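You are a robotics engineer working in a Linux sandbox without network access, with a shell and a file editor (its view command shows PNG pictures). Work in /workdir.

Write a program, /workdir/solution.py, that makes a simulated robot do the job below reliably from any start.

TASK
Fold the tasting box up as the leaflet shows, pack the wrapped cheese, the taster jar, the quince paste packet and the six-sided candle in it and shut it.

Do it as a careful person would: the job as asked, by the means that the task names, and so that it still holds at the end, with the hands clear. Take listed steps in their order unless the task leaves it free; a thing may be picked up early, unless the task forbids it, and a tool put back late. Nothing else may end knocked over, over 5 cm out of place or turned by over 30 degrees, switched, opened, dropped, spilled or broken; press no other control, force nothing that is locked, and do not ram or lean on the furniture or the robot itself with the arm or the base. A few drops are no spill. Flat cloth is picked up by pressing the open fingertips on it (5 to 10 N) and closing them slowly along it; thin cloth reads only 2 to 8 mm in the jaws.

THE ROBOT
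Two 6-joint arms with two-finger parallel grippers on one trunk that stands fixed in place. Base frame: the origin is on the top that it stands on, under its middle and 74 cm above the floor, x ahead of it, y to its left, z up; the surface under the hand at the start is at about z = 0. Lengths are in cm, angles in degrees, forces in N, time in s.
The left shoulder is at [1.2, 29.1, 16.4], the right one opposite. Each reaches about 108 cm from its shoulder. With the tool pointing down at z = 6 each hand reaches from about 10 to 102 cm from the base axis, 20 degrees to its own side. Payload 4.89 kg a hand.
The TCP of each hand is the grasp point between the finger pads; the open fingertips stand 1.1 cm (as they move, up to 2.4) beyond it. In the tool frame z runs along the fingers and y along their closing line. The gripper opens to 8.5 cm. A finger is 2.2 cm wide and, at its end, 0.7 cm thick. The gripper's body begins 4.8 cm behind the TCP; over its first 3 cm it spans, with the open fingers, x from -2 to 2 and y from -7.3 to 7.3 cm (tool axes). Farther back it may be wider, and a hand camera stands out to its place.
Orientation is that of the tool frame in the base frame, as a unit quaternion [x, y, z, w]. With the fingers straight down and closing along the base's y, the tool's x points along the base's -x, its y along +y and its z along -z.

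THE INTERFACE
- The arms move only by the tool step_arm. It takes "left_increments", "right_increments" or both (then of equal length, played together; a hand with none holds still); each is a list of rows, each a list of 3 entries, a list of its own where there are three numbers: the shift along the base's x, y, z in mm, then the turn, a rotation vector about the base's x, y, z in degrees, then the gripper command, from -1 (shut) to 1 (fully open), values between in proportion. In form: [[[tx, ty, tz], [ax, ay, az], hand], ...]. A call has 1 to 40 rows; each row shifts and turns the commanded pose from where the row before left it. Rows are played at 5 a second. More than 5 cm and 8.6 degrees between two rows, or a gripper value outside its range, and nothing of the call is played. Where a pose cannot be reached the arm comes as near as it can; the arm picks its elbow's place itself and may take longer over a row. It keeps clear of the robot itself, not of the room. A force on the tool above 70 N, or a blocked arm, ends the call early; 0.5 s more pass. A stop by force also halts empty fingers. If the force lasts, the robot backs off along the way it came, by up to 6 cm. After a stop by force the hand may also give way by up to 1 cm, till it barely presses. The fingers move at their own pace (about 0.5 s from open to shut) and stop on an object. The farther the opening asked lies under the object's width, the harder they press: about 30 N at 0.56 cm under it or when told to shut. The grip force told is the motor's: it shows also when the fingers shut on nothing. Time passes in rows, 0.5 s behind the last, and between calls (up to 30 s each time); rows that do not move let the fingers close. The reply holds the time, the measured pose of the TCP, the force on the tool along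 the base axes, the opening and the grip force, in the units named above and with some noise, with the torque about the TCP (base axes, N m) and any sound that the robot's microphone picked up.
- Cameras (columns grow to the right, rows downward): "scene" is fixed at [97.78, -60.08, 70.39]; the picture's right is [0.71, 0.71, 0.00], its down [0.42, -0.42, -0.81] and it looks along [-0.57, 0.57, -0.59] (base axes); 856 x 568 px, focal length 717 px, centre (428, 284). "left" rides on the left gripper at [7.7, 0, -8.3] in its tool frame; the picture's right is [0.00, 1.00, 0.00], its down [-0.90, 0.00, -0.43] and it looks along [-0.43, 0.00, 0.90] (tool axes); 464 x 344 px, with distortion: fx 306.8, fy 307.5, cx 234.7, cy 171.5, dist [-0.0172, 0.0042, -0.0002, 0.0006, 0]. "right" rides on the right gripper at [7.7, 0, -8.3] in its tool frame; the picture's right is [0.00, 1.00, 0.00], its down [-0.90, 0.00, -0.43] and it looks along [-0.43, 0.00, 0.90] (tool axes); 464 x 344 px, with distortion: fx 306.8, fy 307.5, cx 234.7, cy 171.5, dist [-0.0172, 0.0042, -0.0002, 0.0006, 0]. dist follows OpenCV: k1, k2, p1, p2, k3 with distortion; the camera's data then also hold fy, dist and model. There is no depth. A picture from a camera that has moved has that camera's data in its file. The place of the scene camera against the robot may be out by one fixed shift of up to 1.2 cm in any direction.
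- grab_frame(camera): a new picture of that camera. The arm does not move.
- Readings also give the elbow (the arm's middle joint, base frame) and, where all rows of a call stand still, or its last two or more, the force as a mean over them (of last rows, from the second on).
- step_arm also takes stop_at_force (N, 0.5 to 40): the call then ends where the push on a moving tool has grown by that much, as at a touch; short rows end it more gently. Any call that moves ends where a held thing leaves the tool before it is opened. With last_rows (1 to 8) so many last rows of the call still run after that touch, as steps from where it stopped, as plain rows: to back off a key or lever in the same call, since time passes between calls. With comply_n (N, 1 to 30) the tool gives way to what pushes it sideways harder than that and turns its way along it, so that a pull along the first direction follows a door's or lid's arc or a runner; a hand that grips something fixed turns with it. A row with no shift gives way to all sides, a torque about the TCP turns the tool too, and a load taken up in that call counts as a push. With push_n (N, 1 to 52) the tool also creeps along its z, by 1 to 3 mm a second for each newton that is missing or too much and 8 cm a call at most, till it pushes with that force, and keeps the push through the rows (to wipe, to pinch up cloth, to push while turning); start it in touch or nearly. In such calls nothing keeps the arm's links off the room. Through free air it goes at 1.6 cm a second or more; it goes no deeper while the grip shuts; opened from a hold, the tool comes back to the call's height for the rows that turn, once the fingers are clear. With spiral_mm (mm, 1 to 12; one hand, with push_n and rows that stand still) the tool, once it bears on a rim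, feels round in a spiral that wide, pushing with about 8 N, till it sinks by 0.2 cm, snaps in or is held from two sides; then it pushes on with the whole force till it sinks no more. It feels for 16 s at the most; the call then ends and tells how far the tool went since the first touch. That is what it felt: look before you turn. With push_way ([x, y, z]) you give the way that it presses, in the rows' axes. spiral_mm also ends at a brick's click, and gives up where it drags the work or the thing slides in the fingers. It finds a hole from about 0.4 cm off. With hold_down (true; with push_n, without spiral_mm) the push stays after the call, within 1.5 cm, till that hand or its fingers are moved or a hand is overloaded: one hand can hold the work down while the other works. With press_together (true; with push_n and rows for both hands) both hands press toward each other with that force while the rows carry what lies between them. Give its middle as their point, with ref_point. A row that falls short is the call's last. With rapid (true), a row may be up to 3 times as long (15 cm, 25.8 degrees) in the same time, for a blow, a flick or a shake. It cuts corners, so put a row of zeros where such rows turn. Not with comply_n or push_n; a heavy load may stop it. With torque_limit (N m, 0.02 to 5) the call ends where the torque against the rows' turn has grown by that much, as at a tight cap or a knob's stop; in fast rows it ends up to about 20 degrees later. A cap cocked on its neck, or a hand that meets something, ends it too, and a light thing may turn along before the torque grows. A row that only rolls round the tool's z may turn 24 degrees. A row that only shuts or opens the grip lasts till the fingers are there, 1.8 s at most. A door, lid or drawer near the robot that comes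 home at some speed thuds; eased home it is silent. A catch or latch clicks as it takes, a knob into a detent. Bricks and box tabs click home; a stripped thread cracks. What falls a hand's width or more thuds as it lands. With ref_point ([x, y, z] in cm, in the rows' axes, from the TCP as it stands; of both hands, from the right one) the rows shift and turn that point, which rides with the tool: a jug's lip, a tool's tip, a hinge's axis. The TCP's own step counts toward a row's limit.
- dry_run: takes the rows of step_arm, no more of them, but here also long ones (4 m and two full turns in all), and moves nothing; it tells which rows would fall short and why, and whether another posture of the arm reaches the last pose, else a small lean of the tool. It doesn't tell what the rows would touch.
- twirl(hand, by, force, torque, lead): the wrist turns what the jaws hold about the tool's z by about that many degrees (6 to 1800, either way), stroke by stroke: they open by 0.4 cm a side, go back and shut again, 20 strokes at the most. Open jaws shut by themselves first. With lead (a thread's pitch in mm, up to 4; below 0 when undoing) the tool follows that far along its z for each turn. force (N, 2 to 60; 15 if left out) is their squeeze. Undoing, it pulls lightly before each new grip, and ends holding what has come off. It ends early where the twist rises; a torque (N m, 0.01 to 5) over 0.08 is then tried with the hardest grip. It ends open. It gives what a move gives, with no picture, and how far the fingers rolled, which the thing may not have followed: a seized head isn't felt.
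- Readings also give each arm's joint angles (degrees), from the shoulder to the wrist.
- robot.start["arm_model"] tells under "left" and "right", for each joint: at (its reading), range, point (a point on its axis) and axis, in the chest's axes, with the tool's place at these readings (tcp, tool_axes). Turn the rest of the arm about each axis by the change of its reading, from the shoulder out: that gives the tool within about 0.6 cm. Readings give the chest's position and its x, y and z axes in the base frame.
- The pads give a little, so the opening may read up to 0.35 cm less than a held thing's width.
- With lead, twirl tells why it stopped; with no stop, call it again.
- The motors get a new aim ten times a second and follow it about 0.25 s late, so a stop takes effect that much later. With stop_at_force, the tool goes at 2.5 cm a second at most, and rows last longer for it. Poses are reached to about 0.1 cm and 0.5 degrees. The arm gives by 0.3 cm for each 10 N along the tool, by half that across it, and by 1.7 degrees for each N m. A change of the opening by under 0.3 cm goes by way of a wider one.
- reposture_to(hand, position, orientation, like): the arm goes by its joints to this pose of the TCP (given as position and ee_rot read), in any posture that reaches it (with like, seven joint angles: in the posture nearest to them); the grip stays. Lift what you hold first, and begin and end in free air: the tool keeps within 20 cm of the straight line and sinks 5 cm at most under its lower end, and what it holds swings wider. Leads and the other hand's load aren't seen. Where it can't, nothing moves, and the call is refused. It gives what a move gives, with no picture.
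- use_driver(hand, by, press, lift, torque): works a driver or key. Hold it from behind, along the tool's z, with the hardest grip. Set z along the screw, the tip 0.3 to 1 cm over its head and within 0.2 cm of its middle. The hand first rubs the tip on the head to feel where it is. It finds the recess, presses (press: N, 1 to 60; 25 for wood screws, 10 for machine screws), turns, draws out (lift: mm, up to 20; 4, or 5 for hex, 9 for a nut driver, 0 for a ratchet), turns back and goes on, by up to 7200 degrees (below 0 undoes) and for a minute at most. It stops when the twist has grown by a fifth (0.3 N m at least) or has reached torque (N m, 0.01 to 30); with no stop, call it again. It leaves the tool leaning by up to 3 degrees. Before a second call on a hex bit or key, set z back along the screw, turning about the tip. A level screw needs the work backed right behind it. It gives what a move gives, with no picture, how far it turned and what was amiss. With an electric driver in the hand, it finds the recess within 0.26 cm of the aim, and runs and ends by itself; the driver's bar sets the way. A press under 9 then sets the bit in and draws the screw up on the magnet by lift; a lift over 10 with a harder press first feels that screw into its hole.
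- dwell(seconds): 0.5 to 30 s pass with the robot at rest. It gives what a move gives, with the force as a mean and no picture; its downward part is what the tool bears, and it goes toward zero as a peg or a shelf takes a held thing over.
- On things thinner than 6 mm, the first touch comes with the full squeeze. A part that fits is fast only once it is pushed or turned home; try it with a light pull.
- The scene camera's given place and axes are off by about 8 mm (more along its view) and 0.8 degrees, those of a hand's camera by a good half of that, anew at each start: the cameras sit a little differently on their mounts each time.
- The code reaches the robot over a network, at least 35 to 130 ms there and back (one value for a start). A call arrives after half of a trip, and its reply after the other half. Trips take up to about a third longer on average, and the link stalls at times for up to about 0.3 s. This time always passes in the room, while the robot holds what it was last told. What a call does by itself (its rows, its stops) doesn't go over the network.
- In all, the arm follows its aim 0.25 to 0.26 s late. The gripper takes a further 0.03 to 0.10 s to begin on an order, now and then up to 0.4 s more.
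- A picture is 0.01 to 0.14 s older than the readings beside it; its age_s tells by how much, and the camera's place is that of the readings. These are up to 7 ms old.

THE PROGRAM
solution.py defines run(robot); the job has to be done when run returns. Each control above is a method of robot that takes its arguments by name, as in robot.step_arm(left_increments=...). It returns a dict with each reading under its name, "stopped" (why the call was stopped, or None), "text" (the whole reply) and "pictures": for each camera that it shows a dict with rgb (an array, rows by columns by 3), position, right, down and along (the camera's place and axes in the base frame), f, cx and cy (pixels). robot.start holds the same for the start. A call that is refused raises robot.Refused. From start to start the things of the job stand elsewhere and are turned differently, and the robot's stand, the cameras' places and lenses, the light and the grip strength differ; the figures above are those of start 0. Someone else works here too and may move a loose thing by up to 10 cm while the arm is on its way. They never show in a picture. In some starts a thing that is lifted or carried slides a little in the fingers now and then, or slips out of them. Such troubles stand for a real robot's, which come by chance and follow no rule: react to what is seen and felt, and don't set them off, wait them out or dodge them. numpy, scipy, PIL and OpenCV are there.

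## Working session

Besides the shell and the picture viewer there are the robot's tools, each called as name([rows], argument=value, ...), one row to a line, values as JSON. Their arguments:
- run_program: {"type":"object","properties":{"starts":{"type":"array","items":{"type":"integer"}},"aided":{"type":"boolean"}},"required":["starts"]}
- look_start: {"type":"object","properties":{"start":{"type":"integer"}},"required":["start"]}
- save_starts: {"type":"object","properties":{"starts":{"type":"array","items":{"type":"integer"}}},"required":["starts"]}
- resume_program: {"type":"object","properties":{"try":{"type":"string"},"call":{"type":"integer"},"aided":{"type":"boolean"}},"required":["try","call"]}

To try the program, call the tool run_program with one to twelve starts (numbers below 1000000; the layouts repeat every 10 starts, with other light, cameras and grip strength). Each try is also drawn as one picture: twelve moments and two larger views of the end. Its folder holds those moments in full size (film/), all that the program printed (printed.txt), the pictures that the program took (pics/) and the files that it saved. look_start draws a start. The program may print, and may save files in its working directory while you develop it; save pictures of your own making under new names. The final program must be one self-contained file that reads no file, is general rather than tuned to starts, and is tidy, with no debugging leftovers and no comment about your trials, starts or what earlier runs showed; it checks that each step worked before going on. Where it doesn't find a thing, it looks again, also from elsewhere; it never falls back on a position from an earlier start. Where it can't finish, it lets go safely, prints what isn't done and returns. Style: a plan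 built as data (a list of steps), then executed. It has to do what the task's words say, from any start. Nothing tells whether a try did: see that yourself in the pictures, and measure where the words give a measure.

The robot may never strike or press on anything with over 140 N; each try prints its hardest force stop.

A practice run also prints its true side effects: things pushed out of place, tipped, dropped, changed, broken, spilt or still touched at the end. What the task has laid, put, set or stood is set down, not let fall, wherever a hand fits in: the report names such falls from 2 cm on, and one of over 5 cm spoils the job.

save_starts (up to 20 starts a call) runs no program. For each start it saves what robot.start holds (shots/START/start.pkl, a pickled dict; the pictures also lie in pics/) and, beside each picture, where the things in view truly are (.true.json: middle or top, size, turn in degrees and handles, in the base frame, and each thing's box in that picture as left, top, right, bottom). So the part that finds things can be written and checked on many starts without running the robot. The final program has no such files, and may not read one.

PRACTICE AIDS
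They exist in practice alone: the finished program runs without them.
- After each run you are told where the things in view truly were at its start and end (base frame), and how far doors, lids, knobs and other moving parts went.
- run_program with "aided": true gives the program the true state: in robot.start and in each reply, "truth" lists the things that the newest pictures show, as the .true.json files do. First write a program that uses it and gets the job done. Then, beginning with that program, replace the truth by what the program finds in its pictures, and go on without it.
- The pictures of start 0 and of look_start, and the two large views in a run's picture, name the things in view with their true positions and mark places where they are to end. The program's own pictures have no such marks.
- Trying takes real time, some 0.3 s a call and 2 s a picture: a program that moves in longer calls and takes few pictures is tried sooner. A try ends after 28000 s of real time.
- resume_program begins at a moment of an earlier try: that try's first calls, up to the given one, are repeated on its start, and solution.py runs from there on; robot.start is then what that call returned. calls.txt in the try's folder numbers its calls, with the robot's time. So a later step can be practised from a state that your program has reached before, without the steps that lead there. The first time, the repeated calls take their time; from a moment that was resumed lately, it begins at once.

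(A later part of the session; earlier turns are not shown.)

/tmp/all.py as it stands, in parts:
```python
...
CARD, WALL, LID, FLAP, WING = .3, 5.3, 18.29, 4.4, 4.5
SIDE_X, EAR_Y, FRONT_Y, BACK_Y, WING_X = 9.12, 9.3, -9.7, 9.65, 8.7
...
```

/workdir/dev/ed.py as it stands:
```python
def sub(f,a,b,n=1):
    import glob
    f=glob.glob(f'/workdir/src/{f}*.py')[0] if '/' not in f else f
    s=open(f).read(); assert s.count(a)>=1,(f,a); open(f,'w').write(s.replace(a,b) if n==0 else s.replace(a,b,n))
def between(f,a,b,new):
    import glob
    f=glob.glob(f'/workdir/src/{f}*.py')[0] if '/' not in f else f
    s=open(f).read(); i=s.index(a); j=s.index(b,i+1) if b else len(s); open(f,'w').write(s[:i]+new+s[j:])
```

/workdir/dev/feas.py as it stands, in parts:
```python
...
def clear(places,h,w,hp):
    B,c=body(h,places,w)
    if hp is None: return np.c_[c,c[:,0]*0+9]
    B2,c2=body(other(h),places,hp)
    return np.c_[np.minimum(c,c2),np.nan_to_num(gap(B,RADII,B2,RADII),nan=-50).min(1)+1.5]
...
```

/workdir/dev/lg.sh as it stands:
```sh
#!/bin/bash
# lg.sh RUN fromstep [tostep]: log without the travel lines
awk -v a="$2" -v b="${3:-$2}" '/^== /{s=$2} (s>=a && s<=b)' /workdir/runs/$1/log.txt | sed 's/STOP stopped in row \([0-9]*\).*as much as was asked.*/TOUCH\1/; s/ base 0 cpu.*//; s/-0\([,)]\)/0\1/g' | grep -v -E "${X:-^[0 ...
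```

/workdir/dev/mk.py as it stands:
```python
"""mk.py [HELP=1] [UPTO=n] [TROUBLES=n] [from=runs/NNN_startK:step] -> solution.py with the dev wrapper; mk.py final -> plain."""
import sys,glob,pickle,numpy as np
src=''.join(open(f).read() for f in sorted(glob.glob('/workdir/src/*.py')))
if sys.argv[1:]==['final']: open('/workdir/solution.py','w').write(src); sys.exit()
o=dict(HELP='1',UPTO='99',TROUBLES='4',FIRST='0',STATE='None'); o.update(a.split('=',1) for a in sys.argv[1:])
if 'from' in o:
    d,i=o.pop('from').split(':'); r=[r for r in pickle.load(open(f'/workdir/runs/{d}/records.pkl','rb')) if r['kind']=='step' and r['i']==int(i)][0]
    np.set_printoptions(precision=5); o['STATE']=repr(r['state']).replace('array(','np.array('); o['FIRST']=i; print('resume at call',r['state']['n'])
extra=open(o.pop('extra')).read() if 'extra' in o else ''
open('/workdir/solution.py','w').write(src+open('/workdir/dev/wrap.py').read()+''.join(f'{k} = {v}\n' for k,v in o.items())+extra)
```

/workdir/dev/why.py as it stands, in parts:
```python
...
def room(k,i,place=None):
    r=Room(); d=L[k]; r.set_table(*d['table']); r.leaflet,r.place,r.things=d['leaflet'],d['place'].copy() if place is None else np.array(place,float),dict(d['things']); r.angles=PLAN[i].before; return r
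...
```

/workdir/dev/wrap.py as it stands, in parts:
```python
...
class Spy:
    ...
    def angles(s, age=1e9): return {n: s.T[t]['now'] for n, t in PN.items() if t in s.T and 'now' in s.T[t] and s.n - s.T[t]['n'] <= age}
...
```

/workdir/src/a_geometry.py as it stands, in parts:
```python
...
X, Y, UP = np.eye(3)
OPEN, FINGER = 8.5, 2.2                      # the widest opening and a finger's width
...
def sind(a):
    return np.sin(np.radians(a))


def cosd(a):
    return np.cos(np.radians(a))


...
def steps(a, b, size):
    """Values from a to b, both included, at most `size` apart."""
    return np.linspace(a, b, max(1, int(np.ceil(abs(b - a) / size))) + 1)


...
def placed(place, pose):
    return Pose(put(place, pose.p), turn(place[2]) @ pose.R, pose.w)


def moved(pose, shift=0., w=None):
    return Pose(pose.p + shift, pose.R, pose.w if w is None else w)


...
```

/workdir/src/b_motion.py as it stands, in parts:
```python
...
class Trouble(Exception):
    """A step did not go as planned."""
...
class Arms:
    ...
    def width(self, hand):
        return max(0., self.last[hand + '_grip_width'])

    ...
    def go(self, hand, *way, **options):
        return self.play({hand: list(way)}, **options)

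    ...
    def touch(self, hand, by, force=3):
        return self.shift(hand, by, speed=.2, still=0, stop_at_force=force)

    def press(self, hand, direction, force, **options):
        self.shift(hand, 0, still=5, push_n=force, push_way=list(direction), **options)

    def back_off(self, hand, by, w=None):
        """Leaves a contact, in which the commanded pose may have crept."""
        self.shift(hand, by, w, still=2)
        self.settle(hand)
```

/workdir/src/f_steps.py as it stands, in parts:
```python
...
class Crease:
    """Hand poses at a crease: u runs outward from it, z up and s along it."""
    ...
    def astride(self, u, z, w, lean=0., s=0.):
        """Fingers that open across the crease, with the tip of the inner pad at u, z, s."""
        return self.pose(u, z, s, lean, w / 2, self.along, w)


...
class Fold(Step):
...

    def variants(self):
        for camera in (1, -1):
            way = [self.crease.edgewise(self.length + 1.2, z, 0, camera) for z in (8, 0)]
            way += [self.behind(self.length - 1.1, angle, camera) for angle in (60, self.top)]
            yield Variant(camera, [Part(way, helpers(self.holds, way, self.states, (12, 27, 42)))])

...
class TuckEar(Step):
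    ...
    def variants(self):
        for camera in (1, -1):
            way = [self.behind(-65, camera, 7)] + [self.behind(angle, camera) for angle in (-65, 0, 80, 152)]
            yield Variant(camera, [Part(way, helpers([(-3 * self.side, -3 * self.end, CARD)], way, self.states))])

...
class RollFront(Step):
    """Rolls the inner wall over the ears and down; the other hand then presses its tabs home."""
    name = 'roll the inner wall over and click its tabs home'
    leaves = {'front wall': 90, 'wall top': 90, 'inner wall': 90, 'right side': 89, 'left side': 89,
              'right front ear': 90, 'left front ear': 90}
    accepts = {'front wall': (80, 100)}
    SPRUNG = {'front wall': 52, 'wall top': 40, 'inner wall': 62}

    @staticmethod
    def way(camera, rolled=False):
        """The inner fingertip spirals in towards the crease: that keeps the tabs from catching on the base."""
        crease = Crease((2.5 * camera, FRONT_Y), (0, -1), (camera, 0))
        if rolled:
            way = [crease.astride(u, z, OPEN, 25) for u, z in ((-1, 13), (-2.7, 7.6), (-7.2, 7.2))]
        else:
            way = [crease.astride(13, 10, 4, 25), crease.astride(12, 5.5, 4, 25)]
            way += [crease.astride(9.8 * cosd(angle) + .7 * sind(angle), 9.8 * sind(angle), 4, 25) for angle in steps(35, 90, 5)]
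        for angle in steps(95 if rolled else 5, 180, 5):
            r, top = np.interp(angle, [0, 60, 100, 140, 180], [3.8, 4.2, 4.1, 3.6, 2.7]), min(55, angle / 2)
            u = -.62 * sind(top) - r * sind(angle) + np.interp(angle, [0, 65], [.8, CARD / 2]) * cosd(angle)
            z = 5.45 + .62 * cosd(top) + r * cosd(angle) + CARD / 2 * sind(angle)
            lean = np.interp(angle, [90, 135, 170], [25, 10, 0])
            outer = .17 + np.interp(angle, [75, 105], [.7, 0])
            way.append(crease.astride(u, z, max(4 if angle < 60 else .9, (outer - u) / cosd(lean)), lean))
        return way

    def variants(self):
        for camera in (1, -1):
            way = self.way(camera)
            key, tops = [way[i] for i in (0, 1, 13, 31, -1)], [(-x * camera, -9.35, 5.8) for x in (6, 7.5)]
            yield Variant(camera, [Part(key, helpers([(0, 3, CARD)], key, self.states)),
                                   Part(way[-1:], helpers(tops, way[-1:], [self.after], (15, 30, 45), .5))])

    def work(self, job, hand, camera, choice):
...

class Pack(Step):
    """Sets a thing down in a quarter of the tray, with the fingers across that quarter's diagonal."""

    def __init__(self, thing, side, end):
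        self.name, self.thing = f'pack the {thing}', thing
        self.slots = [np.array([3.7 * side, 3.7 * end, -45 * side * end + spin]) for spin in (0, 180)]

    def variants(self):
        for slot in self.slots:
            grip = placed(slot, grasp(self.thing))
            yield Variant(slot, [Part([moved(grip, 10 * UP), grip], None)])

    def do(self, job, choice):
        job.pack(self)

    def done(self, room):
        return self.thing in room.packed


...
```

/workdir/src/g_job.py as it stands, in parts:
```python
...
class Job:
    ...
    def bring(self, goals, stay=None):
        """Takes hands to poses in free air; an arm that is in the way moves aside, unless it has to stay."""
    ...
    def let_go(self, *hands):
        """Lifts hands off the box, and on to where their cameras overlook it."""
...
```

```bash
cd /workdir && bash dev/lg.sh 043_start5 5 | head -60
```

```text
== 5 roll the inner wall over and click its tabs home at call 159
   CHOICE right -1 1.9 cpu 0
160 284s travel<bring L4 tip(0.06,2.85,8.23) w0.00 F(1,0,1) | fw=38 wt=1 iw=1 rs=86 rbe=-42 rfe=83 ls=86 lbe=-42 lfe=83 at=(48.4,-4.9,3.6) cheese=(56.2,-30.7,1.4,122.0) jar=(33.1,-33.2,1.6,-
   SEE#1 True err (0.03,-0.03,-0.12) 
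165 288s hold_down<start L4 tip(0.08,2.98,1.65) w0.00 F(1,0,0) |   
166 291s touch<hold_down L13 tip(0.19,3.02,0.52) w0.00 F(0,-1,0) |  TOUCH8
167 292s press<hold_down L6 tip(0.15,3.02,0.42) w0.00 F(-3,3,47) | at=(48.4,-4.9,3.5)  
   SEE#2 True err (0.03,-0.05,0.00) 
171 299s work lF(-3,3,47) R27 tip(-2.54,-9.80,8.82) w3.99 F(0,-2,1) | fw=90 wt=14 iw=12 rs=85 rfe=91 ls=85 lfe=91 at=(48.4,-4.9,3.6)  
172 301s work lF(-3,2,48) R8 tip(-2.48,-8.30,7.27) w5.25 F(0,-3,2) | fw=91 wt=42 iw=13 rfe=93 lfe=93 at=(48.4,-4.9,3.5)  
173 303s work lF(-2,3,48) R8 tip(-2.53,-7.65,5.06) w5.66 F(0,1,3) | fw=89 wt=71 rs=86 rfe=94 ls=86 lfe=94 at=(48.5,-4.9,3.5)  
174 306s work lF(-3,3,47) R8 tip(-2.48,-7.80,3.69) w4.30 F(2,1,4) | fw=90 wt=97 iw=12 rs=90 rfe=92 ls=90 lfe=92  
175 308s work lF(-3,3,47) R8 tip(-2.59,-8.57,3.03) w2.61 F(1,0,0) | fw=88 wt=96 iw=47 rfe=90 lfe=90 at=(48.5,-4.9,3.7) STOP stopped in row 8 (right hand): the held thing left the tool; the c
176 309s work lF(-3,3,48) R3 tip(-2.58,-8.58,2.96) w2.59 F(-1,0,4) | iw=48  
177 311s work lF(-1,-1,46) R8 tip(-2.48,-8.99,2.89) w1.80 F(3,15,-5) | fw=89 iw=65 at=(48.5,-5.0,3.5)  
178 313s work lF(-2,-2,46) R4 tip(-2.50,-8.98,2.89) w1.80 F(3,14,-8) | wt=95 iw=66 at=(48.5,-5.0,3.7)  
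179 314s work lF(-2,-3,45) R4 tip(-2.51,-8.99,2.90) w1.80 F(5,13,-16) | wt=94 iw=67 lid=-1 at=(48.5,-5.0,3.5)  
180 316s work lF(-3,-3,47) R4 tip(-2.48,-9.34,3.24) w0.90 F(4,5,-17) | fw=90 wt=70 iw=110 lid=0 at=(48.4,-5.1,3.5)  
181 318s work lF(-3,-4,47) R4 tip(-2.38,-9.34,3.17) w1.02 F(1,1,1) | wt=69 iw=109  
182 319s back_off<let_go L5 tip(-0.19,3.52,5.42) w0.00 F(0,0,1) |   
185 326s work L2 tip(7.61,-9.10,7.10) w0.00 F(0,0,-1) |   
186 328s touch<work L10 tip(7.57,-9.08,5.91) w0.00 F(-1,0,2) | wt=70 TOUCH9
187 330s press<work L6 tip(7.58,-9.08,5.81) w0.00 F(-3,1,11) |   
188 331s press<work L6 tip(7.61,-9.10,5.79) w0.00 F(-4,2,17) | bw=-1 at=(48.4,-5.1,3.3)  
189 333s press<work L6 tip(7.64,-9.12,5.77) w0.00 F(-7,2,29) | at=(48.5,-5.1,3.2) tilt=1  
190 335s press<work L6 tip(7.57,-9.23,5.77) w0.00 F(-7,2,39) | iw=108  
191 336s back_off<work L4 tip(7.58,-9.05,7.82) w0.00 F(0,0,1) | iw=109 bw=0 at=(48.5,-5.1,3.4) tilt=0  
192 338s work R3 tip(-2.49,-9.31,3.21) w4.03 F(1,1,-1) |   
193 339s work R4 tip(-2.54,-9.29,10.15) w4.03 F(0,0,0) |   
   RETREAT <run_path>.Trouble: the tabs did not click
194 340s retreat<retreat L2 tip(7.57,-9.04,7.82) w0.00 F(0,0,1) |   
195 342s back_off<retreat L4 tip(8.66,-7.89,13.63) w0.00 F(0,0,0) |   
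196 343s retreat<retreat R2 tip(-2.52,-9.28,10.14) w4.03 F(1,-1,1) |   
197 344s back_off<retreat R5 tip(-2.49,-9.35,16.16) w4.03 F(0,0,0) |   
   SEE#3 True err (0.03,-0.15,-0.13) wt:40/70 iw:61/109
   CHOICE right -1 1.9 cpu 0
   SEE#4 True err (0.01,0.01,-0.12) rfe:85/90 wt:38/70 iw:58/109
208 357s hold_down<start L4 tip(-0.07,2.95,1.76) w0.00 F(-1,0,0) |   
209 359s touch<hold_down L13 tip(0.07,3.04,0.52) w0.00 F(0,0,0) | at=(48.5,-5.1,3.5) TOUCH8
210 361s press<hold_down L6 tip(0.07,3.02,0.41) w0.00 F(-1,2,46) | at=(48.5,-5.1,3.4)  
   SEE#5 True err (0.01,0.02,-0.15) rfe:83/90 wt:36/70 iw:57/109
Traceback (most recent call last):
  File "solution.py", line 1920, in run
    while coming and job.do(coming): del coming[0]
                     ~~~~~~^^^^^^^^
  File "solution.py", line 1907, in do
    s.tries = 0; return Job.do(s, coming)
                        ~~~~~~^^^^^^^^^^^
  File "solution.py", line 1795, in do
    step.do(self, tried[-1])
    ~~~~~~~^^^^^^^^^^^^^^^^^
  File "solution.py", line 1063, in do
    self.work(job, choice.hand, choice.how, choice)
    ~~~~~~~~~^^^^^^^^^^^^^^^^^^^^^^^^^^^^^^^^^^^^^^
  File "solution.py", line 1220, in work
    job.go(hand, *way[:-30])
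    ~~~~~~^^^^^^^^^^^^^^^^^^
  File "solution.py", line 1471, in go
    return self.arms.go(hand, *(placed(self.room.place, pose) for pose in way), **options)
           ~~~~~~~~~~~~^^^^^^^^^^^^^^^^^^^^^^^^^^^^^^^^^^^^^^^^^^^^^^^^^^^^^^^^^^^^^^^^^^^
```

```bash
cd /workdir && ls runs/043_start5/pics | head -40; cat dev/mont.py
```

```text
188_scene.json
188_scene.png
191_left.json
191_left.png
192_right.json
192_right.png
193_scene.json
193_scene.png
197_left.json
197_left.png
198_right.json
198_right.png
199_scene.json
199_scene.png
232_left.json
232_left.png
233_right.json
233_right.png
234_scene.json
234_scene.png
237_left.json
237_left.png
238_right.json
238_right.png
239_scene.json
239_scene.png
243_left.json
243_left.png
244_right.json
244_right.png
245_scene.json
245_scene.png
import cv2,glob,sys,numpy as np
# usage: mont.py run cam n [x0 y0 x1 y1 scale]
run,cam,n=sys.argv[1],sys.argv[2],int(sys.argv[3])
fs=sorted(glob.glob(f'runs/{run}*/pics/*_{cam}.png'),key=lambda f:int(f.split('/')[-1].split('_')[0]))[-n:]
ims=[cv2.imread(f) for f in fs]
if len(sys.argv)>4:
    x0,y0,x1,y1=map(int,sys.argv[4:8]); s=float(sys.argv[8]); ims=[cv2.resize(i[y0:y1,x0:x1],None,fx=s,fy=s,interpolation=cv2.INTER_CUBIC) for i in ims]
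for i,f in zip(ims,fs): cv2.putText(i,f.split('/')[-1][:3],(3,14),0,.5,(0,255,255),1)
k=max(1,min(len(ims),1500//ims[0].shape[1]))
while len(ims)%k: ims.append(ims[0]*0)
cv2.imwrite('v/a.png',cv2.vconcat([cv2.hconcat(ims[i:i+k]) for i in range(0,len(ims),k)]))
```

```bash
cd /workdir && python3 -c "
import cv2
ims=[cv2.imread(f'runs/043_start5/pics/{n}.png') for n in ('232_left','233_right','237_left','238_right')]
ims=[cv2.resize(i,None,fx=1.5,fy=1.5,interpolation=cv2.INTER_CUBIC) for i in ims]
cv2.imwrite('v/a.png',cv2.vconcat([cv2.hconcat(ims[:2]),cv2.hconcat(ims[2:])]))"
```

```text
(no output)
```

View /workdir/v/a.png

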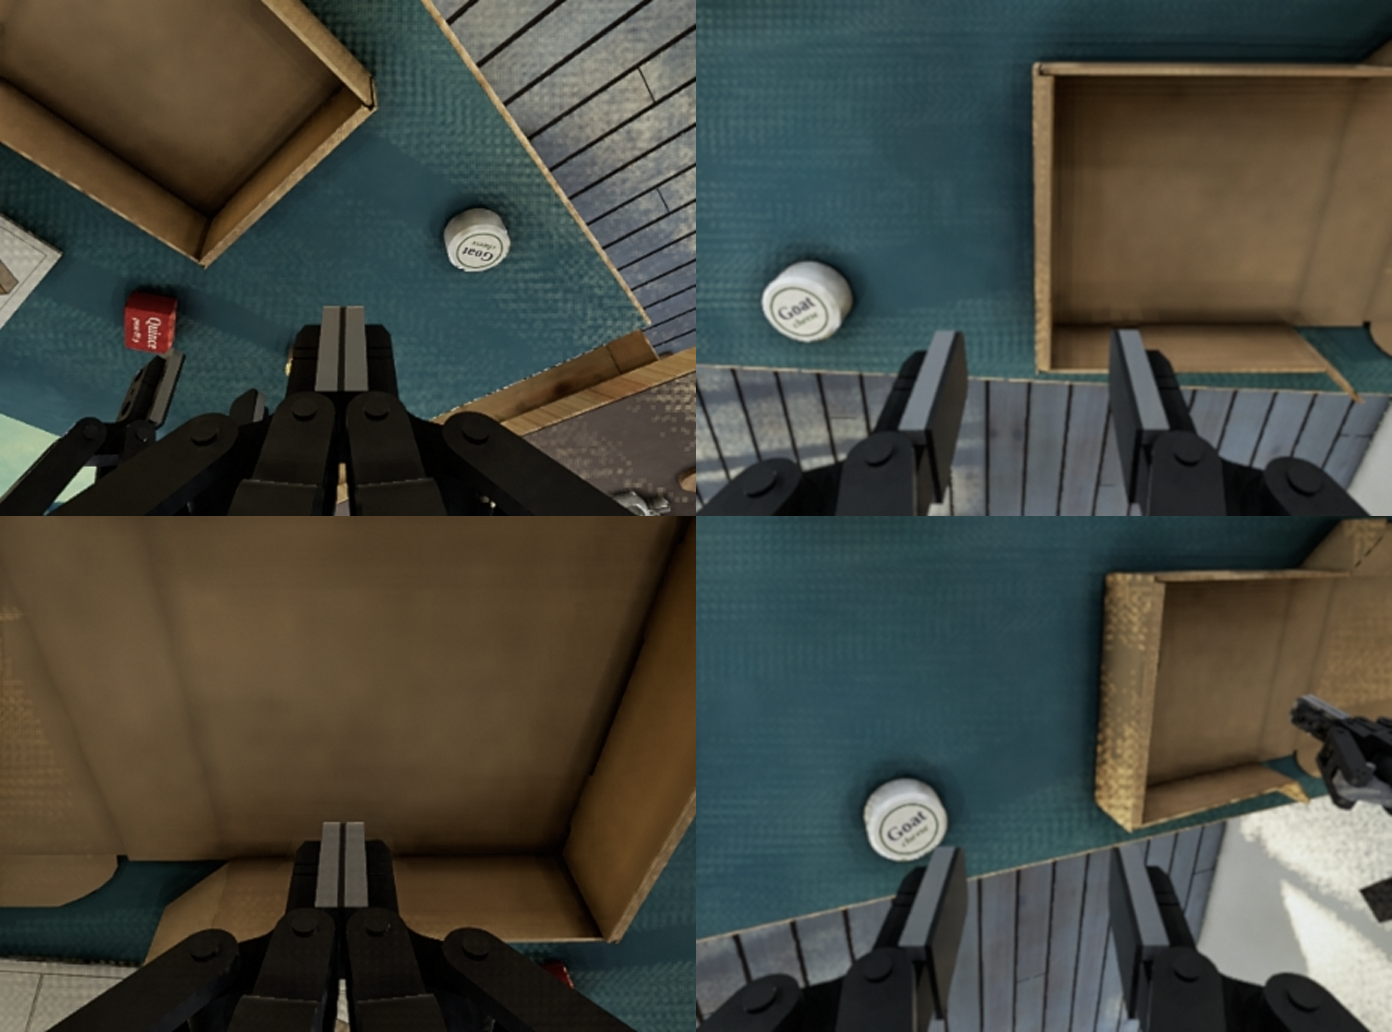

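```bash
cd /workdir && grep -rl -i "click" runs/02[5-9]* runs/043* --include=*.txt; grep -i -h "click" runs/028_start5/*.txt | cut -c1-300 | head -5; grep -n -B1 -A1 "press\|t=17" runs/028_start5/printed.txt | cut -c1-230 | head -40; ls runs/028_start5 ; tail -5 runs/043_start5/calls.txt | cut -c1-200
```

```text
runs/028_start5/printed.txt
runs/043_start5/log.txt
runs/043_start5/printed.txt
TEXT ['heard: click, click']
1-   47.3 -4.4 2.0 0 wt=58 iw=120 fw=90 lfe=90 rfe=90 rs=88 ls=88 rbe=-35 lbe=-36
2: t=175.3 l: [ 54.54 -11.74   8.44] e[-0.02 -0.02 -0.04] F[ 0.3 -0.5 -0.1] w0.0 r: [ 47.61 -13.65   4.66] e[-0.02  0.03 -0.08] F[0.1 0.  5.8] w1.01
3: t=177.1 l: [ 54.64 -11.75   7.78] e[0. 0. 0.] F[-0.2  0.1  1.4] w0.0 r: [ 47.61 -13.63   4.65] e[-0.02  0.05 -0.09] F[0.1 0.4 0. ] w1.01
4-   47.3 -4.4 2.0 0 iw=119
5:press 10 t=178.9 l: [ 54.65 -11.76   7.72] e[ 0.01 -0.01 -0.06] F[-1.7  0.8 11.1] w0.0 r: [ 47.61 -13.65   4.65] e[-0.02  0.03 -0.09] F[ 0.2  0.3 -0.5] w0.99
6-   47.3 -4.4 2.0 0 wt=59
7:press 18 t=180.7 l: [ 54.65 -11.77   7.61] e[ 0.01 -0.02 -0.17] F[-2.1  1.6 16.4] w0.0 r: [ 47.61 -13.67   4.65] e[-0.02  0.01 -0.09] F[-0.4 -0.5 -0.1] w0.99
8-   47.3 -4.4 2.0 0 wt=67 iw=112
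--
10-STOPPED stopped in row 3 (right hand): the held thing left the tool; the commanded pose is now the measured one
11:press 28 t=181.9 l: [ 54.63 -11.71   7.5 ] e[0. 0. 0.] F[-0.2  0.8  3. ] w0.0 r: [ 47.61 -13.68   4.64] e[-0.02  0.   -0.1 ] F[-0.5 -0.3 -0.5] w0.99
12-   47.3 -4.3 2.0 0 wt=82 iw=98 rs=89 ls=89
13:press 40 t=183.7 l: [ 54.64 -11.66   7.27] e[ 0.01  0.05 -0.23] F[-6.   2.7 38.5] w0.0 r: [ 47.62 -13.7    4.64] e[-0.01 -0.02 -0.1 ] F[ 1.2 -0.7 -1.2] w0.99
14-   47.4 -4.3 2.0 1 wt=92 iw=88 bw=-1
calls.txt
film
film.png
pics
printed.txt
solution.py
209 358.9 s step_arm
210 360.7 s step_arm
211 360.8 s grab_frame
212 360.9 s grab_frame
213 361.0 s grab_frame
```

```bash
cd /workdir && cat > /tmp/p.py <<'EOF'
exec(open('dev/ed.py').read())
between('f_', '    @staticmethod\n    def way(camera, rolled', '    def variants(self):\n        for camera in (1, -1):\n            way = self.way(camera)', '''    @staticmethod
    def way(camera, rolled=False):
        crease = Crease((2.5 * camera, FRONT_Y), (0, -1), (camera, 0))
        if rolled:
            way = [crease.astride(u, z, OPEN, 25) for u, z in ((-1, 13), (-2.7, 7.6), (-7.2, 7.2))]
        else:
            way = [crease.astride(12.5, 9.5, 4, 25), crease.astride(11.7, 5.2, 4, 25)]
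            way += [crease.astride(9.3 * cosd(angle) + .7 * sind(angle), 9.3 * sind(angle), 4, 25) for angle in steps(35, 90, 5)]
        for angle in steps(95 if rolled else 5, 160, 5):
            top = min(90, angle)
            u = -.62 * sind(top) - 3.7 * sind(angle) + np.interp(angle, [0, 65], [.8, CARD / 2]) * cosd(angle)
            z = 5.45 + .62 * cosd(top) + np.interp(angle, [0, 60], [3.3, 3.7]) * cosd(angle) + CARD / 2 * sind(angle)
            lean = np.interp(angle, [90, 135, 160], [25, 10, 0])
            outer = .17 + np.interp(angle, [75, 105], [.7, 0])
            way.append(crease.astride(u, z, max(4 if angle < 60 else 0, (outer - u) / cosd(lean)), lean))
        return way + [crease.astride(-.7, 2, .85)]

''')
between('f_', '        job.go(hand, *way[:-30])', 'class Pack(Step):', '''        job.go(hand, *way[:-1])
        job.room.angles = dict(self.after)
        self.draw_in(job, hand, way[-1])
        job.let_go(second)
        job.bring({second: placed(job.room.place, moved(top, 3 * UP))}, stay=hand)
        job.arms.heard.clear()
        for again in range(3):
            if again:
                self.draw_in(job, hand, way[-1])
            job.go(second, moved(top, 1.3 * UP))
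            job.arms.touch(second, -2 * UP, 5)
            for force in (15, 28, 42):
                job.arms.press(second, -UP, force)
            job.arms.back_off(second, 4 * UP)
            if job.arms.heard.count('click') >= 2:
                break
        job.go(hand, moved(way[-1], w=4), still=2)
        job.go(hand, moved(way[-1], 7 * UP, 4))
        if job.arms.heard.count('click') < 2:
            job.room.angles.update(self.SPRUNG)
            raise Trouble('the tabs did not click')

    @staticmethod
    def draw_in(job, hand, pinch):
        """Squeezes the two walls together and lifts, till the tabs have come over the base to their slots."""
        job.go(hand, moved(pinch, .3 * Y, 0), still=3)
        for up in (.3, .6, .9, 1.2):
            close = job.arms.width(hand) < 1.05
            job.go(hand, moved(pinch, up * UP, 0), still=3)
            if close:
                break
        job.go(hand, moved(pinch, up / 2 * UP), still=3)


''')
sub('f_','key, tops = [way[i] for i in (0, 1, 13, 31, -1)]','key, tops = [way[i] for i in (0, 1, 13, 31, -1)]')
EOF
python3 /tmp/p.py && python3 dev/mk.py from=042_start5:5 UPTO=12
```

```text
resume at call 159
```

resume_program(try="042_start5", call=159, aided=true)

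```text
start 5: the program ran to its end; ended at 532 s after 156 calls; force stops 0; side effects: none; picture: runs/044_start5/film.png
truly, at the start (base frame, cm): tasting box middle [48.5, -5.1, 0.2], turned 3.0 degrees; wrapped cheese middle [56.2, -30.7, 1.4], turned 122.0 degrees; tasting box inside top [48.5, -4.9, 0.3], turned 3.0 degrees; taster jar middle [33.1, -33.2, 1.6], turned -99.0 degrees; quince paste packet middle [25.3, -18.0, 1.2], turned -149.0 degrees; six-sided candle middle [61.3, 30.1, 1.3], turned 149.0 degrees; tasting box right front ear middle [61.0, -16.6, 0.2], turned to -0.0 degrees (shut 90.0, open 0.0); tasting box inner wall middle [49.6, -23.3, 0.2], turned to -0.0 degrees (shut 90.0, open 0.0); tasting box wall top middle [49.4, -20.4, 0.2], turned to -0.0 degrees (shut 90.0, open 0.0); tasting box front wall middle [49.2, -17.4, 0.2], turned to -0.0 degrees (shut 90.0, open 0.0); tasting box right lid wing middle [57.8, 20.0, 0.2], turned to 0.0 degrees (shut 90.0, open 0.0); tasting box lid middle [47.1, 19.0, 0.2], turned to 0.0 degrees (shut 90.0, open 0.0); tasting box right back ear middle [59.6, 7.8, 0.2], turned to 0.0 degrees (shut 90.0, open 0.0); tasting box back wall middle [47.8, 7.2, 0.2], turned to -0.0 degrees (shut 90.0, open 0.0); tasting box right side middle [60.3, -4.4, 0.2], turned to 0.0 degrees (shut 90.0, open 0.0); tasting box lid flap middle [46.4, 30.3, 0.2], turned to 0.0 degrees (shut 90.0, open 0.0)
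truly, at the end (base frame, cm): tasting box middle [44.1, 1.6, 0.2], turned -55.0 degrees; wrapped cheese middle [56.2, -30.7, 1.4], turned 122.0 degrees; tasting box inside top [44.2, 1.7, 0.3], turned -55.0 degrees; taster jar middle [33.1, -33.2, 1.6], turned -99.0 degrees; quince paste packet middle [25.3, -18.0, 1.2], turned -149.0 degrees; six-sided candle middle [56.6, -48.0, 1.3], turned 87.0 degrees; tasting box wall top middle [36.5, -3.8, 5.4], turned to 91.9 degrees (shut 90.0, open 0.0); tasting box inner wall middle [36.8, -3.6, 2.8], turned to 87.4 degrees (shut 90.0, open 0.0); tasting box front wall middle [36.2, -4.0, 2.8], turned to 89.5 degrees (shut 90.0, open 0.0); tasting box left side middle [38.8, 9.1, 2.8], turned to 89.4 degrees (shut 90.0, open 0.0); tasting box right lid wing middle [70.1, 6.9, 2.6], turned to 0.9 degrees (shut 90.0, open 0.0); tasting box right side middle [49.4, -5.8, 2.8], turned to 90.2 degrees (shut 90.0, open 0.0); tasting box left back ear middle [48.4, 12.4, 2.8], turned to 82.1 degrees (shut 90.0, open 0.0); tasting box right back ear middle [55.5, 2.1, 2.8], turned to 84.3 degrees (shut 90.0, open 0.0); tasting box back wall middle [54.1, 8.7, 0.6], turned to 10.3 degrees (shut 90.0, open 0.0); tasting box lid flap middle [72.8, 21.9, 4.2], turned to -0.1 degrees (shut 90.0, open 0.0)
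truly, parts that move: tasting box right front ear turns from 90 (shut) to 0 (open) degrees: -0 at the start, -0 to 97.6 on the way, 89.6 at the end; tasting box inner wall turns from 90 (shut) to 0 (open) degrees: -0 at the start, -0 to 109.2 on the way, 87.4 at the end; tasting box wall top turns from 90 (shut) to 0 (open) degrees: -0 at the start, -0 to 97.8 on the way, 91.9 at the end; tasting box front wall turns from 90 (shut) to 0 (open) degrees: -0 at the start, -0 to 90.7 on the way, 89.5 at the end; tasting box right lid wing turns from 90 (shut) to 0 (open) degrees: 0 at the start, 0 to 0.9 on the way, 0.9 at the end; tasting box lid turns from 90 (shut) to 0 (open) degrees: 0 at the start, -3.1 to 0 on the way, -1.6 at the end; tasting box right back ear turns from 90 (shut) to 0 (open) degrees: 0 at the start, -42 to 155.2 on the way, 84.3 at the end; tasting box back wall turns from 90 (shut) to 0 (open) degrees: -0 at the start, -1 to 20.4 on the way, 10.3 at the end
raise the back wall: the back wall slipped off the fingers
raise the back wall: the fingers did not get a purchase on the card's edge
left 11 clock 531.6
```

```bash
cd /workdir && X='^[0-9]+ [0-9]+s (travel|back_off).*\| *$' bash dev/lg.sh 044_start5 5 8 | sed 's/cheese=.*//' | cut -c1-170
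```

```text
== 5 roll the inner wall over and click its tabs home at call 159
   CHOICE right -1 2.9 cpu 0
160 284s travel<bring L4 tip(0.07,2.84,8.21) w0.00 F(1,0,1) | fw=38 wt=1 iw=1 rs=86 rbe=-42 rfe=83 ls=86 lbe=-42 lfe=83 at=(48.4,-4.9,3.6) 
   SEE#1 True err (0.02,-0.03,-0.14) 
165 289s hold_down<start L4 tip(0.08,2.97,1.69) w0.00 F(0,0,0) |   
166 291s touch<hold_down L13 tip(0.13,3.03,0.52) w0.00 F(0,-1,0) |  TOUCH8
167 293s press<hold_down L6 tip(0.06,3.04,0.42) w0.00 F(-3,0,46) | at=(48.5,-4.9,3.6)  
   SEE#2 True err (-0.02,-0.03,-0.17) 
171 302s work lF(-2,0,46) R40 tip(-2.53,-7.75,4.32) w4.97 F(-2,-1,5) | fw=91 wt=80 iw=15 rs=88 rfe=98 ls=88 lfe=98 at=(48.5,-4.9,3.5)  
172 305s work lF(-3,1,46) R13 tip(-2.53,-8.69,2.33) w2.23 F(0,0,6) | fw=90 wt=98 iw=58 rs=90 rfe=90 ls=90 lfe=90  
173 306s draw_in<work lF(-3,1,46) R4 tip(-2.55,-8.91,2.32) w1.95 F(0,4,5) | fw=89 wt=93 iw=68  
174 308s draw_in<work lF(-3,0,47) R4 tip(-2.52,-8.95,2.35) w1.83 F(5,12,0) | wt=87 iw=77 at=(48.5,-4.9,3.6)  
175 310s draw_in<work lF(-2,-1,47) R4 tip(-2.57,-9.32,2.54) w0.91 F(4,2,-5) | fw=90 wt=71 iw=109 at=(48.5,-4.9,3.7)  
176 311s draw_in<work lF(-4,0,46) R4 tip(-2.52,-9.32,2.55) w0.91 F(4,2,-8) | at=(48.4,-4.9,3.4)  
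177 313s draw_in<work lF(-3,-1,45) R4 tip(-2.51,-9.32,2.56) w0.93 F(-1,1,3) | wt=77 iw=104  
178 314s back_off<let_go L5 tip(-0.38,3.45,5.49) w0.00 F(-1,1,0) | iw=103 at=(48.4,-4.9,3.3)  
181 321s work L2 tip(7.54,-9.31,7.11) w0.00 F(1,-1,0) rF(0,1,3) |   
182 323s touch<work L10 tip(7.53,-9.36,5.86) w0.00 F(0,0,1) | at=(48.4,-4.9,3.5) TOUCH9
183 325s press<work L6 tip(7.57,-9.32,5.79) w0.00 F(-4,2,17) | at=(48.4,-4.9,3.3)  
184 327s press<work L6 tip(7.60,-9.33,5.75) w0.00 F(-6,4,26) | wt=81 iw=100 at=(48.5,-4.9,3.2)  click, click
185 328s press<work L6 tip(7.60,-9.34,5.60) w0.00 F(-8,4,41) | wt=93 iw=87 bw=-1 at=(48.5,-4.9,3.1) tilt=1  
186 330s back_off<work L4 tip(7.57,-9.34,7.51) w0.00 F(0,-1,0) | wt=94 bw=0 at=(48.5,-4.9,3.2) tilt=0  
187 331s work R3 tip(-2.52,-9.32,2.31) w4.08 F(0,0,0) | wt=92 at=(48.5,-4.9,3.3)  
188 332s work R4 tip(-2.51,-9.39,9.30) w4.08 F(-1,0,1) |   
   SEE#3 True err (-0.02,-0.21,-0.12) 
== 6 tuck in the right back ear at call 193
195 347s travel<bring R13 tip(14.80,34.18,17.21) w8.55 F(1,1,-1) | at=(48.5,-4.9,3.4)  
   THING#5 candle True err (-0.40,-0.50,4.00)
197 348s carry<park R5 tip(14.52,33.85,5.49) w6.32 F(1,0,0) | leaflet=(18.3,14.0,13.3,87.0)  
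198 351s carry<park R9 tip(14.65,33.84,1.46) w6.32 F(0,0,0) |   
199 353s carry<park R5 tip(14.71,33.95,1.13) w4.27 F(1,-1,2) |   
200 354s carry<park R4 tip(14.58,33.83,9.06) w4.27 F(1,0,-1) | candle=(61.2,30.0,9.2,149.0)  
201 360s travel<carry R28 tip(5.58,-43.49,9.10) w4.27 F(0,0,-1) | at=(48.5,-4.9,3.1) candle=(56.7,-48.1,9.2,86.0)  
202 362s carry<park R4 tip(5.41,-43.44,2.72) w4.27 F(0,1,-1) | candle=(56.6,-48.0,2.9,87.0)  
203 364s touch<carry R11 tip(5.43,-43.42,1.15) w4.27 F(0,-1,1) | candle=(56.6,-48.0,1.3,87.0) TOUCH10
204 366s carry<park R4 tip(5.37,-43.42,1.31) w5.33 F(0,0,0) |   
206 372s travel<bring L19 tip(-9.38,-0.16,17.42) w2.39 F(0,0,0) | at=(48.5,-4.9,3.3)  
   SEE#6 True err (-0.01,-0.02,-0.11) rfe:84/90
211 375s stroke<slide L4 tip(-9.34,0.00,3.32) w2.39 F(0,0,0) |   
212 377s pinch<stroke L5 tip(-9.14,0.01,3.31) w0.30 F(0,0,0) | at=(48.3,-5.0,3.3)  
213 383s stroke<slide L29 tip(-9.13,0.00,3.38) w0.30 F(0,-1,1) | at=(44.3,1.2,-56.5)  
214 385s stroke<slide L3 tip(-9.13,0.00,3.39) w2.40 F(0,0,0) |   
   SEE#7 True err (0.03,0.05,-0.38) rfe:82/90
   CHOICE right 1 2.3 cpu 3
   SEE#8 True err (-0.11,-0.11,-0.25) rfe:81/90 lfe:85/90
225 401s hold_down<start L4 tip(-2.87,-3.18,1.78) w0.01 F(0,0,0) |   
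226 403s touch<hold_down L13 tip(-2.93,-3.16,0.54) w0.01 F(1,-1,0) |  TOUCH8
227 405s press<hold_down L6 tip(-2.93,-3.13,0.47) w0.01 F(-3,-1,48) |   
   SEE#9 True err (-0.10,-0.15,-0.11) rbe:-38/-42 rfe:81/90 lfe:85/90
231 408s work lF(-3,-2,48) R9 tip(13.62,9.80,1.33) w0.01 F(-1,0,0) |   
232 416s work lF(-3,-1,47) R36 tip(6.05,5.94,1.36) w0.01 F(-1,-1,0) | rs=91 rbe=155 at=(44.4,1.2,-56.5)  
233 419s work lF(-2,-2,47) R10 tip(5.81,12.09,8.35) w0.01 F(0,1,-1) | rbe=84  
235 422s back_off<let_go L5 tip(-3.16,-3.30,5.47) w0.01 F(0,0,0) | at=(44.3,1.3,-56.7)  
   SEE#10 True err (-0.04,-0.11,0.03) 
== 7 tuck in the left back ear at call 239
   CHOICE left 1 3.2 cpu 0
   SEE#12 True err (-0.15,-0.21,-0.18) rfe:83/90 lfe:84/90
245 430s hold_down<start R4 tip(3.09,-3.19,1.69) w0.01 F(0,0,0) |   
246 432s touch<hold_down R13 tip(3.10,-3.18,0.54) w0.01 F(0,-1,1) |  TOUCH8
247 434s press<hold_down R6 tip(3.07,-3.17,0.45) w0.01 F(0,0,46) |   
   SEE#13 True err (0.02,-0.09,-0.23) rfe:83/90 lfe:82/90
251 437s work L9 tip(-13.42,10.02,1.36) w0.01 F(-1,0,0) rF(-2,-1,46) | lbe=-41  
252 445s work L36 tip(-5.75,6.05,1.29) w0.01 F(0,0,0) rF(0,0,46) | ls=91 lbe=151  
253 448s work L10 tip(-5.58,12.28,8.35) w0.01 F(1,0,1) rF(-1,-1,47) | lbe=82  
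255 451s back_off<let_go R5 tip(2.99,-3.56,5.51) w0.01 F(0,0,-1) | at=(44.3,1.2,-56.6)  
   SEE#14 True err (-0.12,-0.20,-0.13) 
== 8 raise the back wall at call 259
   CHOICE right (1, 1) 3.2 cpu 0
   SEE#16 True err (0.01,-0.15,0.33) rfe:83/90 lfe:85/90
265 460s hold_down<start L4 tip(0.13,-1.05,1.63) w0.01 F(0,0,0) |   
266 463s touch<hold_down L13 tip(0.14,-1.06,0.52) w0.01 F(0,0,0) |  TOUCH8
267 464s press<hold_down L6 tip(0.13,-1.04,0.46) w0.01 F(-1,-2,46) | at=(44.3,1.2,-56.5)  
   SEE#17 True err (0.08,-0.04,0.06) rfe:83/90 lfe:84/90 base 1 cpu 0.2
271 467s work lF(0,-2,47) R8 tip(15.02,28.78,0.72) w0.01 F(1,0,0) | at=(44.3,1.2,-56.6)  
272 469s touch<feel_table lF(0,-2,47) R6 tip(15.03,28.74,-0.36) w0.01 F(0,-1,0) |   
273 470s feel_table<work lF(1,-2,46) R2 tip(15.02,28.72,0.12) w0.01 F(0,-1,1) |   
274 472s bear_on<work lF(0,-2,46) R6 tip(14.28,28.72,0.14) w0.01 F(2,0,0) |   
275 473s bear_on<work lF(0,-2,47) R4 tip(14.32,28.68,0.19) w0.01 F(6,2,0) | at=(44.3,1.2,-56.5)  
276 474s bear_on<work lF(0,-2,46) R4 tip(14.26,28.71,0.17) w0.01 F(6,1,0) |   
277 476s bear_on<work lF(-1,-1,47) R4 tip(14.22,28.73,0.17) w0.01 F(5,1,0) |   
278 477s bear_on<work lF(-1,-2,46) R4 tip(14.22,28.74,0.14) w0.01 F(7,2,0) | at=(44.2,1.3,-56.5)  
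279 486s work lF(-4,-1,48) R40 tip(13.93,15.42,18.15) w0.01 F(0,0,0) | bw=8 lid=-3 rs=90 rw=1 ls=89 lw=1 at=(44.2,1.4,-55.7)  
280 489s work lF(-3,0,47) R12 tip(11.69,10.11,19.11) w0.01 F(-1,0,0) |   
   RETREAT <run_path>.Trouble: the back wall slipped off the fingers
281 490s retreat<retreat lF(-3,-1,46) R2 tip(11.70,10.12,19.11) w0.01 F(1,-1,0) |   
   SEE#18 True err (0.02,-0.08,-0.13) rfe:83/90 lfe:83/90 base 1 cpu 0.3
   CHOICE right (1, -1) 3.2 cpu 0
   SEE#19 True err (0.02,-0.13,-0.16) rfe:82/90 lfe:83/90 base 1 cpu 0.2
294 507s hold_down<start L4 tip(0.10,-1.09,1.69) w0.01 F(-1,0,0) |   
295 510s touch<hold_down L13 tip(0.07,-1.00,0.53) w0.01 F(0,-1,0) |  TOUCH8
296 511s press<hold_down L6 tip(0.05,-0.99,0.45) w0.01 F(1,-3,46) | at=(44.2,1.4,-55.9)  
   SEE#20 True err (0.04,-0.04,-0.05) rfe:82/90 lfe:83/90 base 1 cpu 0.2
300 514s work lF(1,-2,47) R8 tip(15.25,28.60,1.50) w0.01 F(0,-1,0) | at=(44.2,1.4,-55.7)  
301 516s bear_on<work lF(1,-3,46) R6 tip(14.37,28.56,0.79) w0.01 F(0,0,0) |   
302 517s bear_on<work lF(1,-2,47) R4 tip(14.26,28.54,0.85) w0.01 F(3,-1,0) |   
303 519s bear_on<work lF(0,-1,46) R4 tip(14.32,28.52,0.88) w0.01 F(5,0,0) | at=(44.2,1.4,-55.4)  
304 520s bear_on<work lF(0,-2,47) R4 tip(14.26,28.53,0.85) w0.01 F(4,0,0) | at=(44.2,1.5,-55.5)  
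305 522s bear_on<work lF(0,-1,47) R4 tip(14.32,28.49,0.87) w0.01 F(4,2,0) | at=(44.2,1.5,-55.2)  
306 523s bear_on<work lF(-1,-1,46) R4 tip(14.28,28.49,0.88) w0.01 F(6,2,0) | at=(44.2,1.5,-55.1)  
307 524s bear_on<work lF(-2,-1,46) R4 tip(14.31,28.44,0.93) w0.01 F(6,4,0) | at=(44.2,1.5,-54.9)  
   RETREAT <run_path>.Trouble: the fingers did not get a purchase on the card's edge
308 525s retreat<retreat lF(-2,-1,47) R2 tip(14.30,28.47,0.91) w0.01 F(4,2,0) | at=(44.1,1.5,-55.0)  
309 527s back_off<retreat lF(-4,1,47) R5 tip(14.28,28.25,6.83) w0.01 F(3,-1,1) | bw=20 lid=0 at=(44.1,1.6,-54.8)  
310 528s back_off<let_go L5 tip(-0.06,-1.28,5.40) w0.01 F(0,1,0) | bw=10 lid=-2 at=(44.1,1.6,-54.6)  
   SEE#21 True err (0.02,-0.11,-0.21) rfe:82/90 lfe:84/90 wt:88/92
LEFT 11
```

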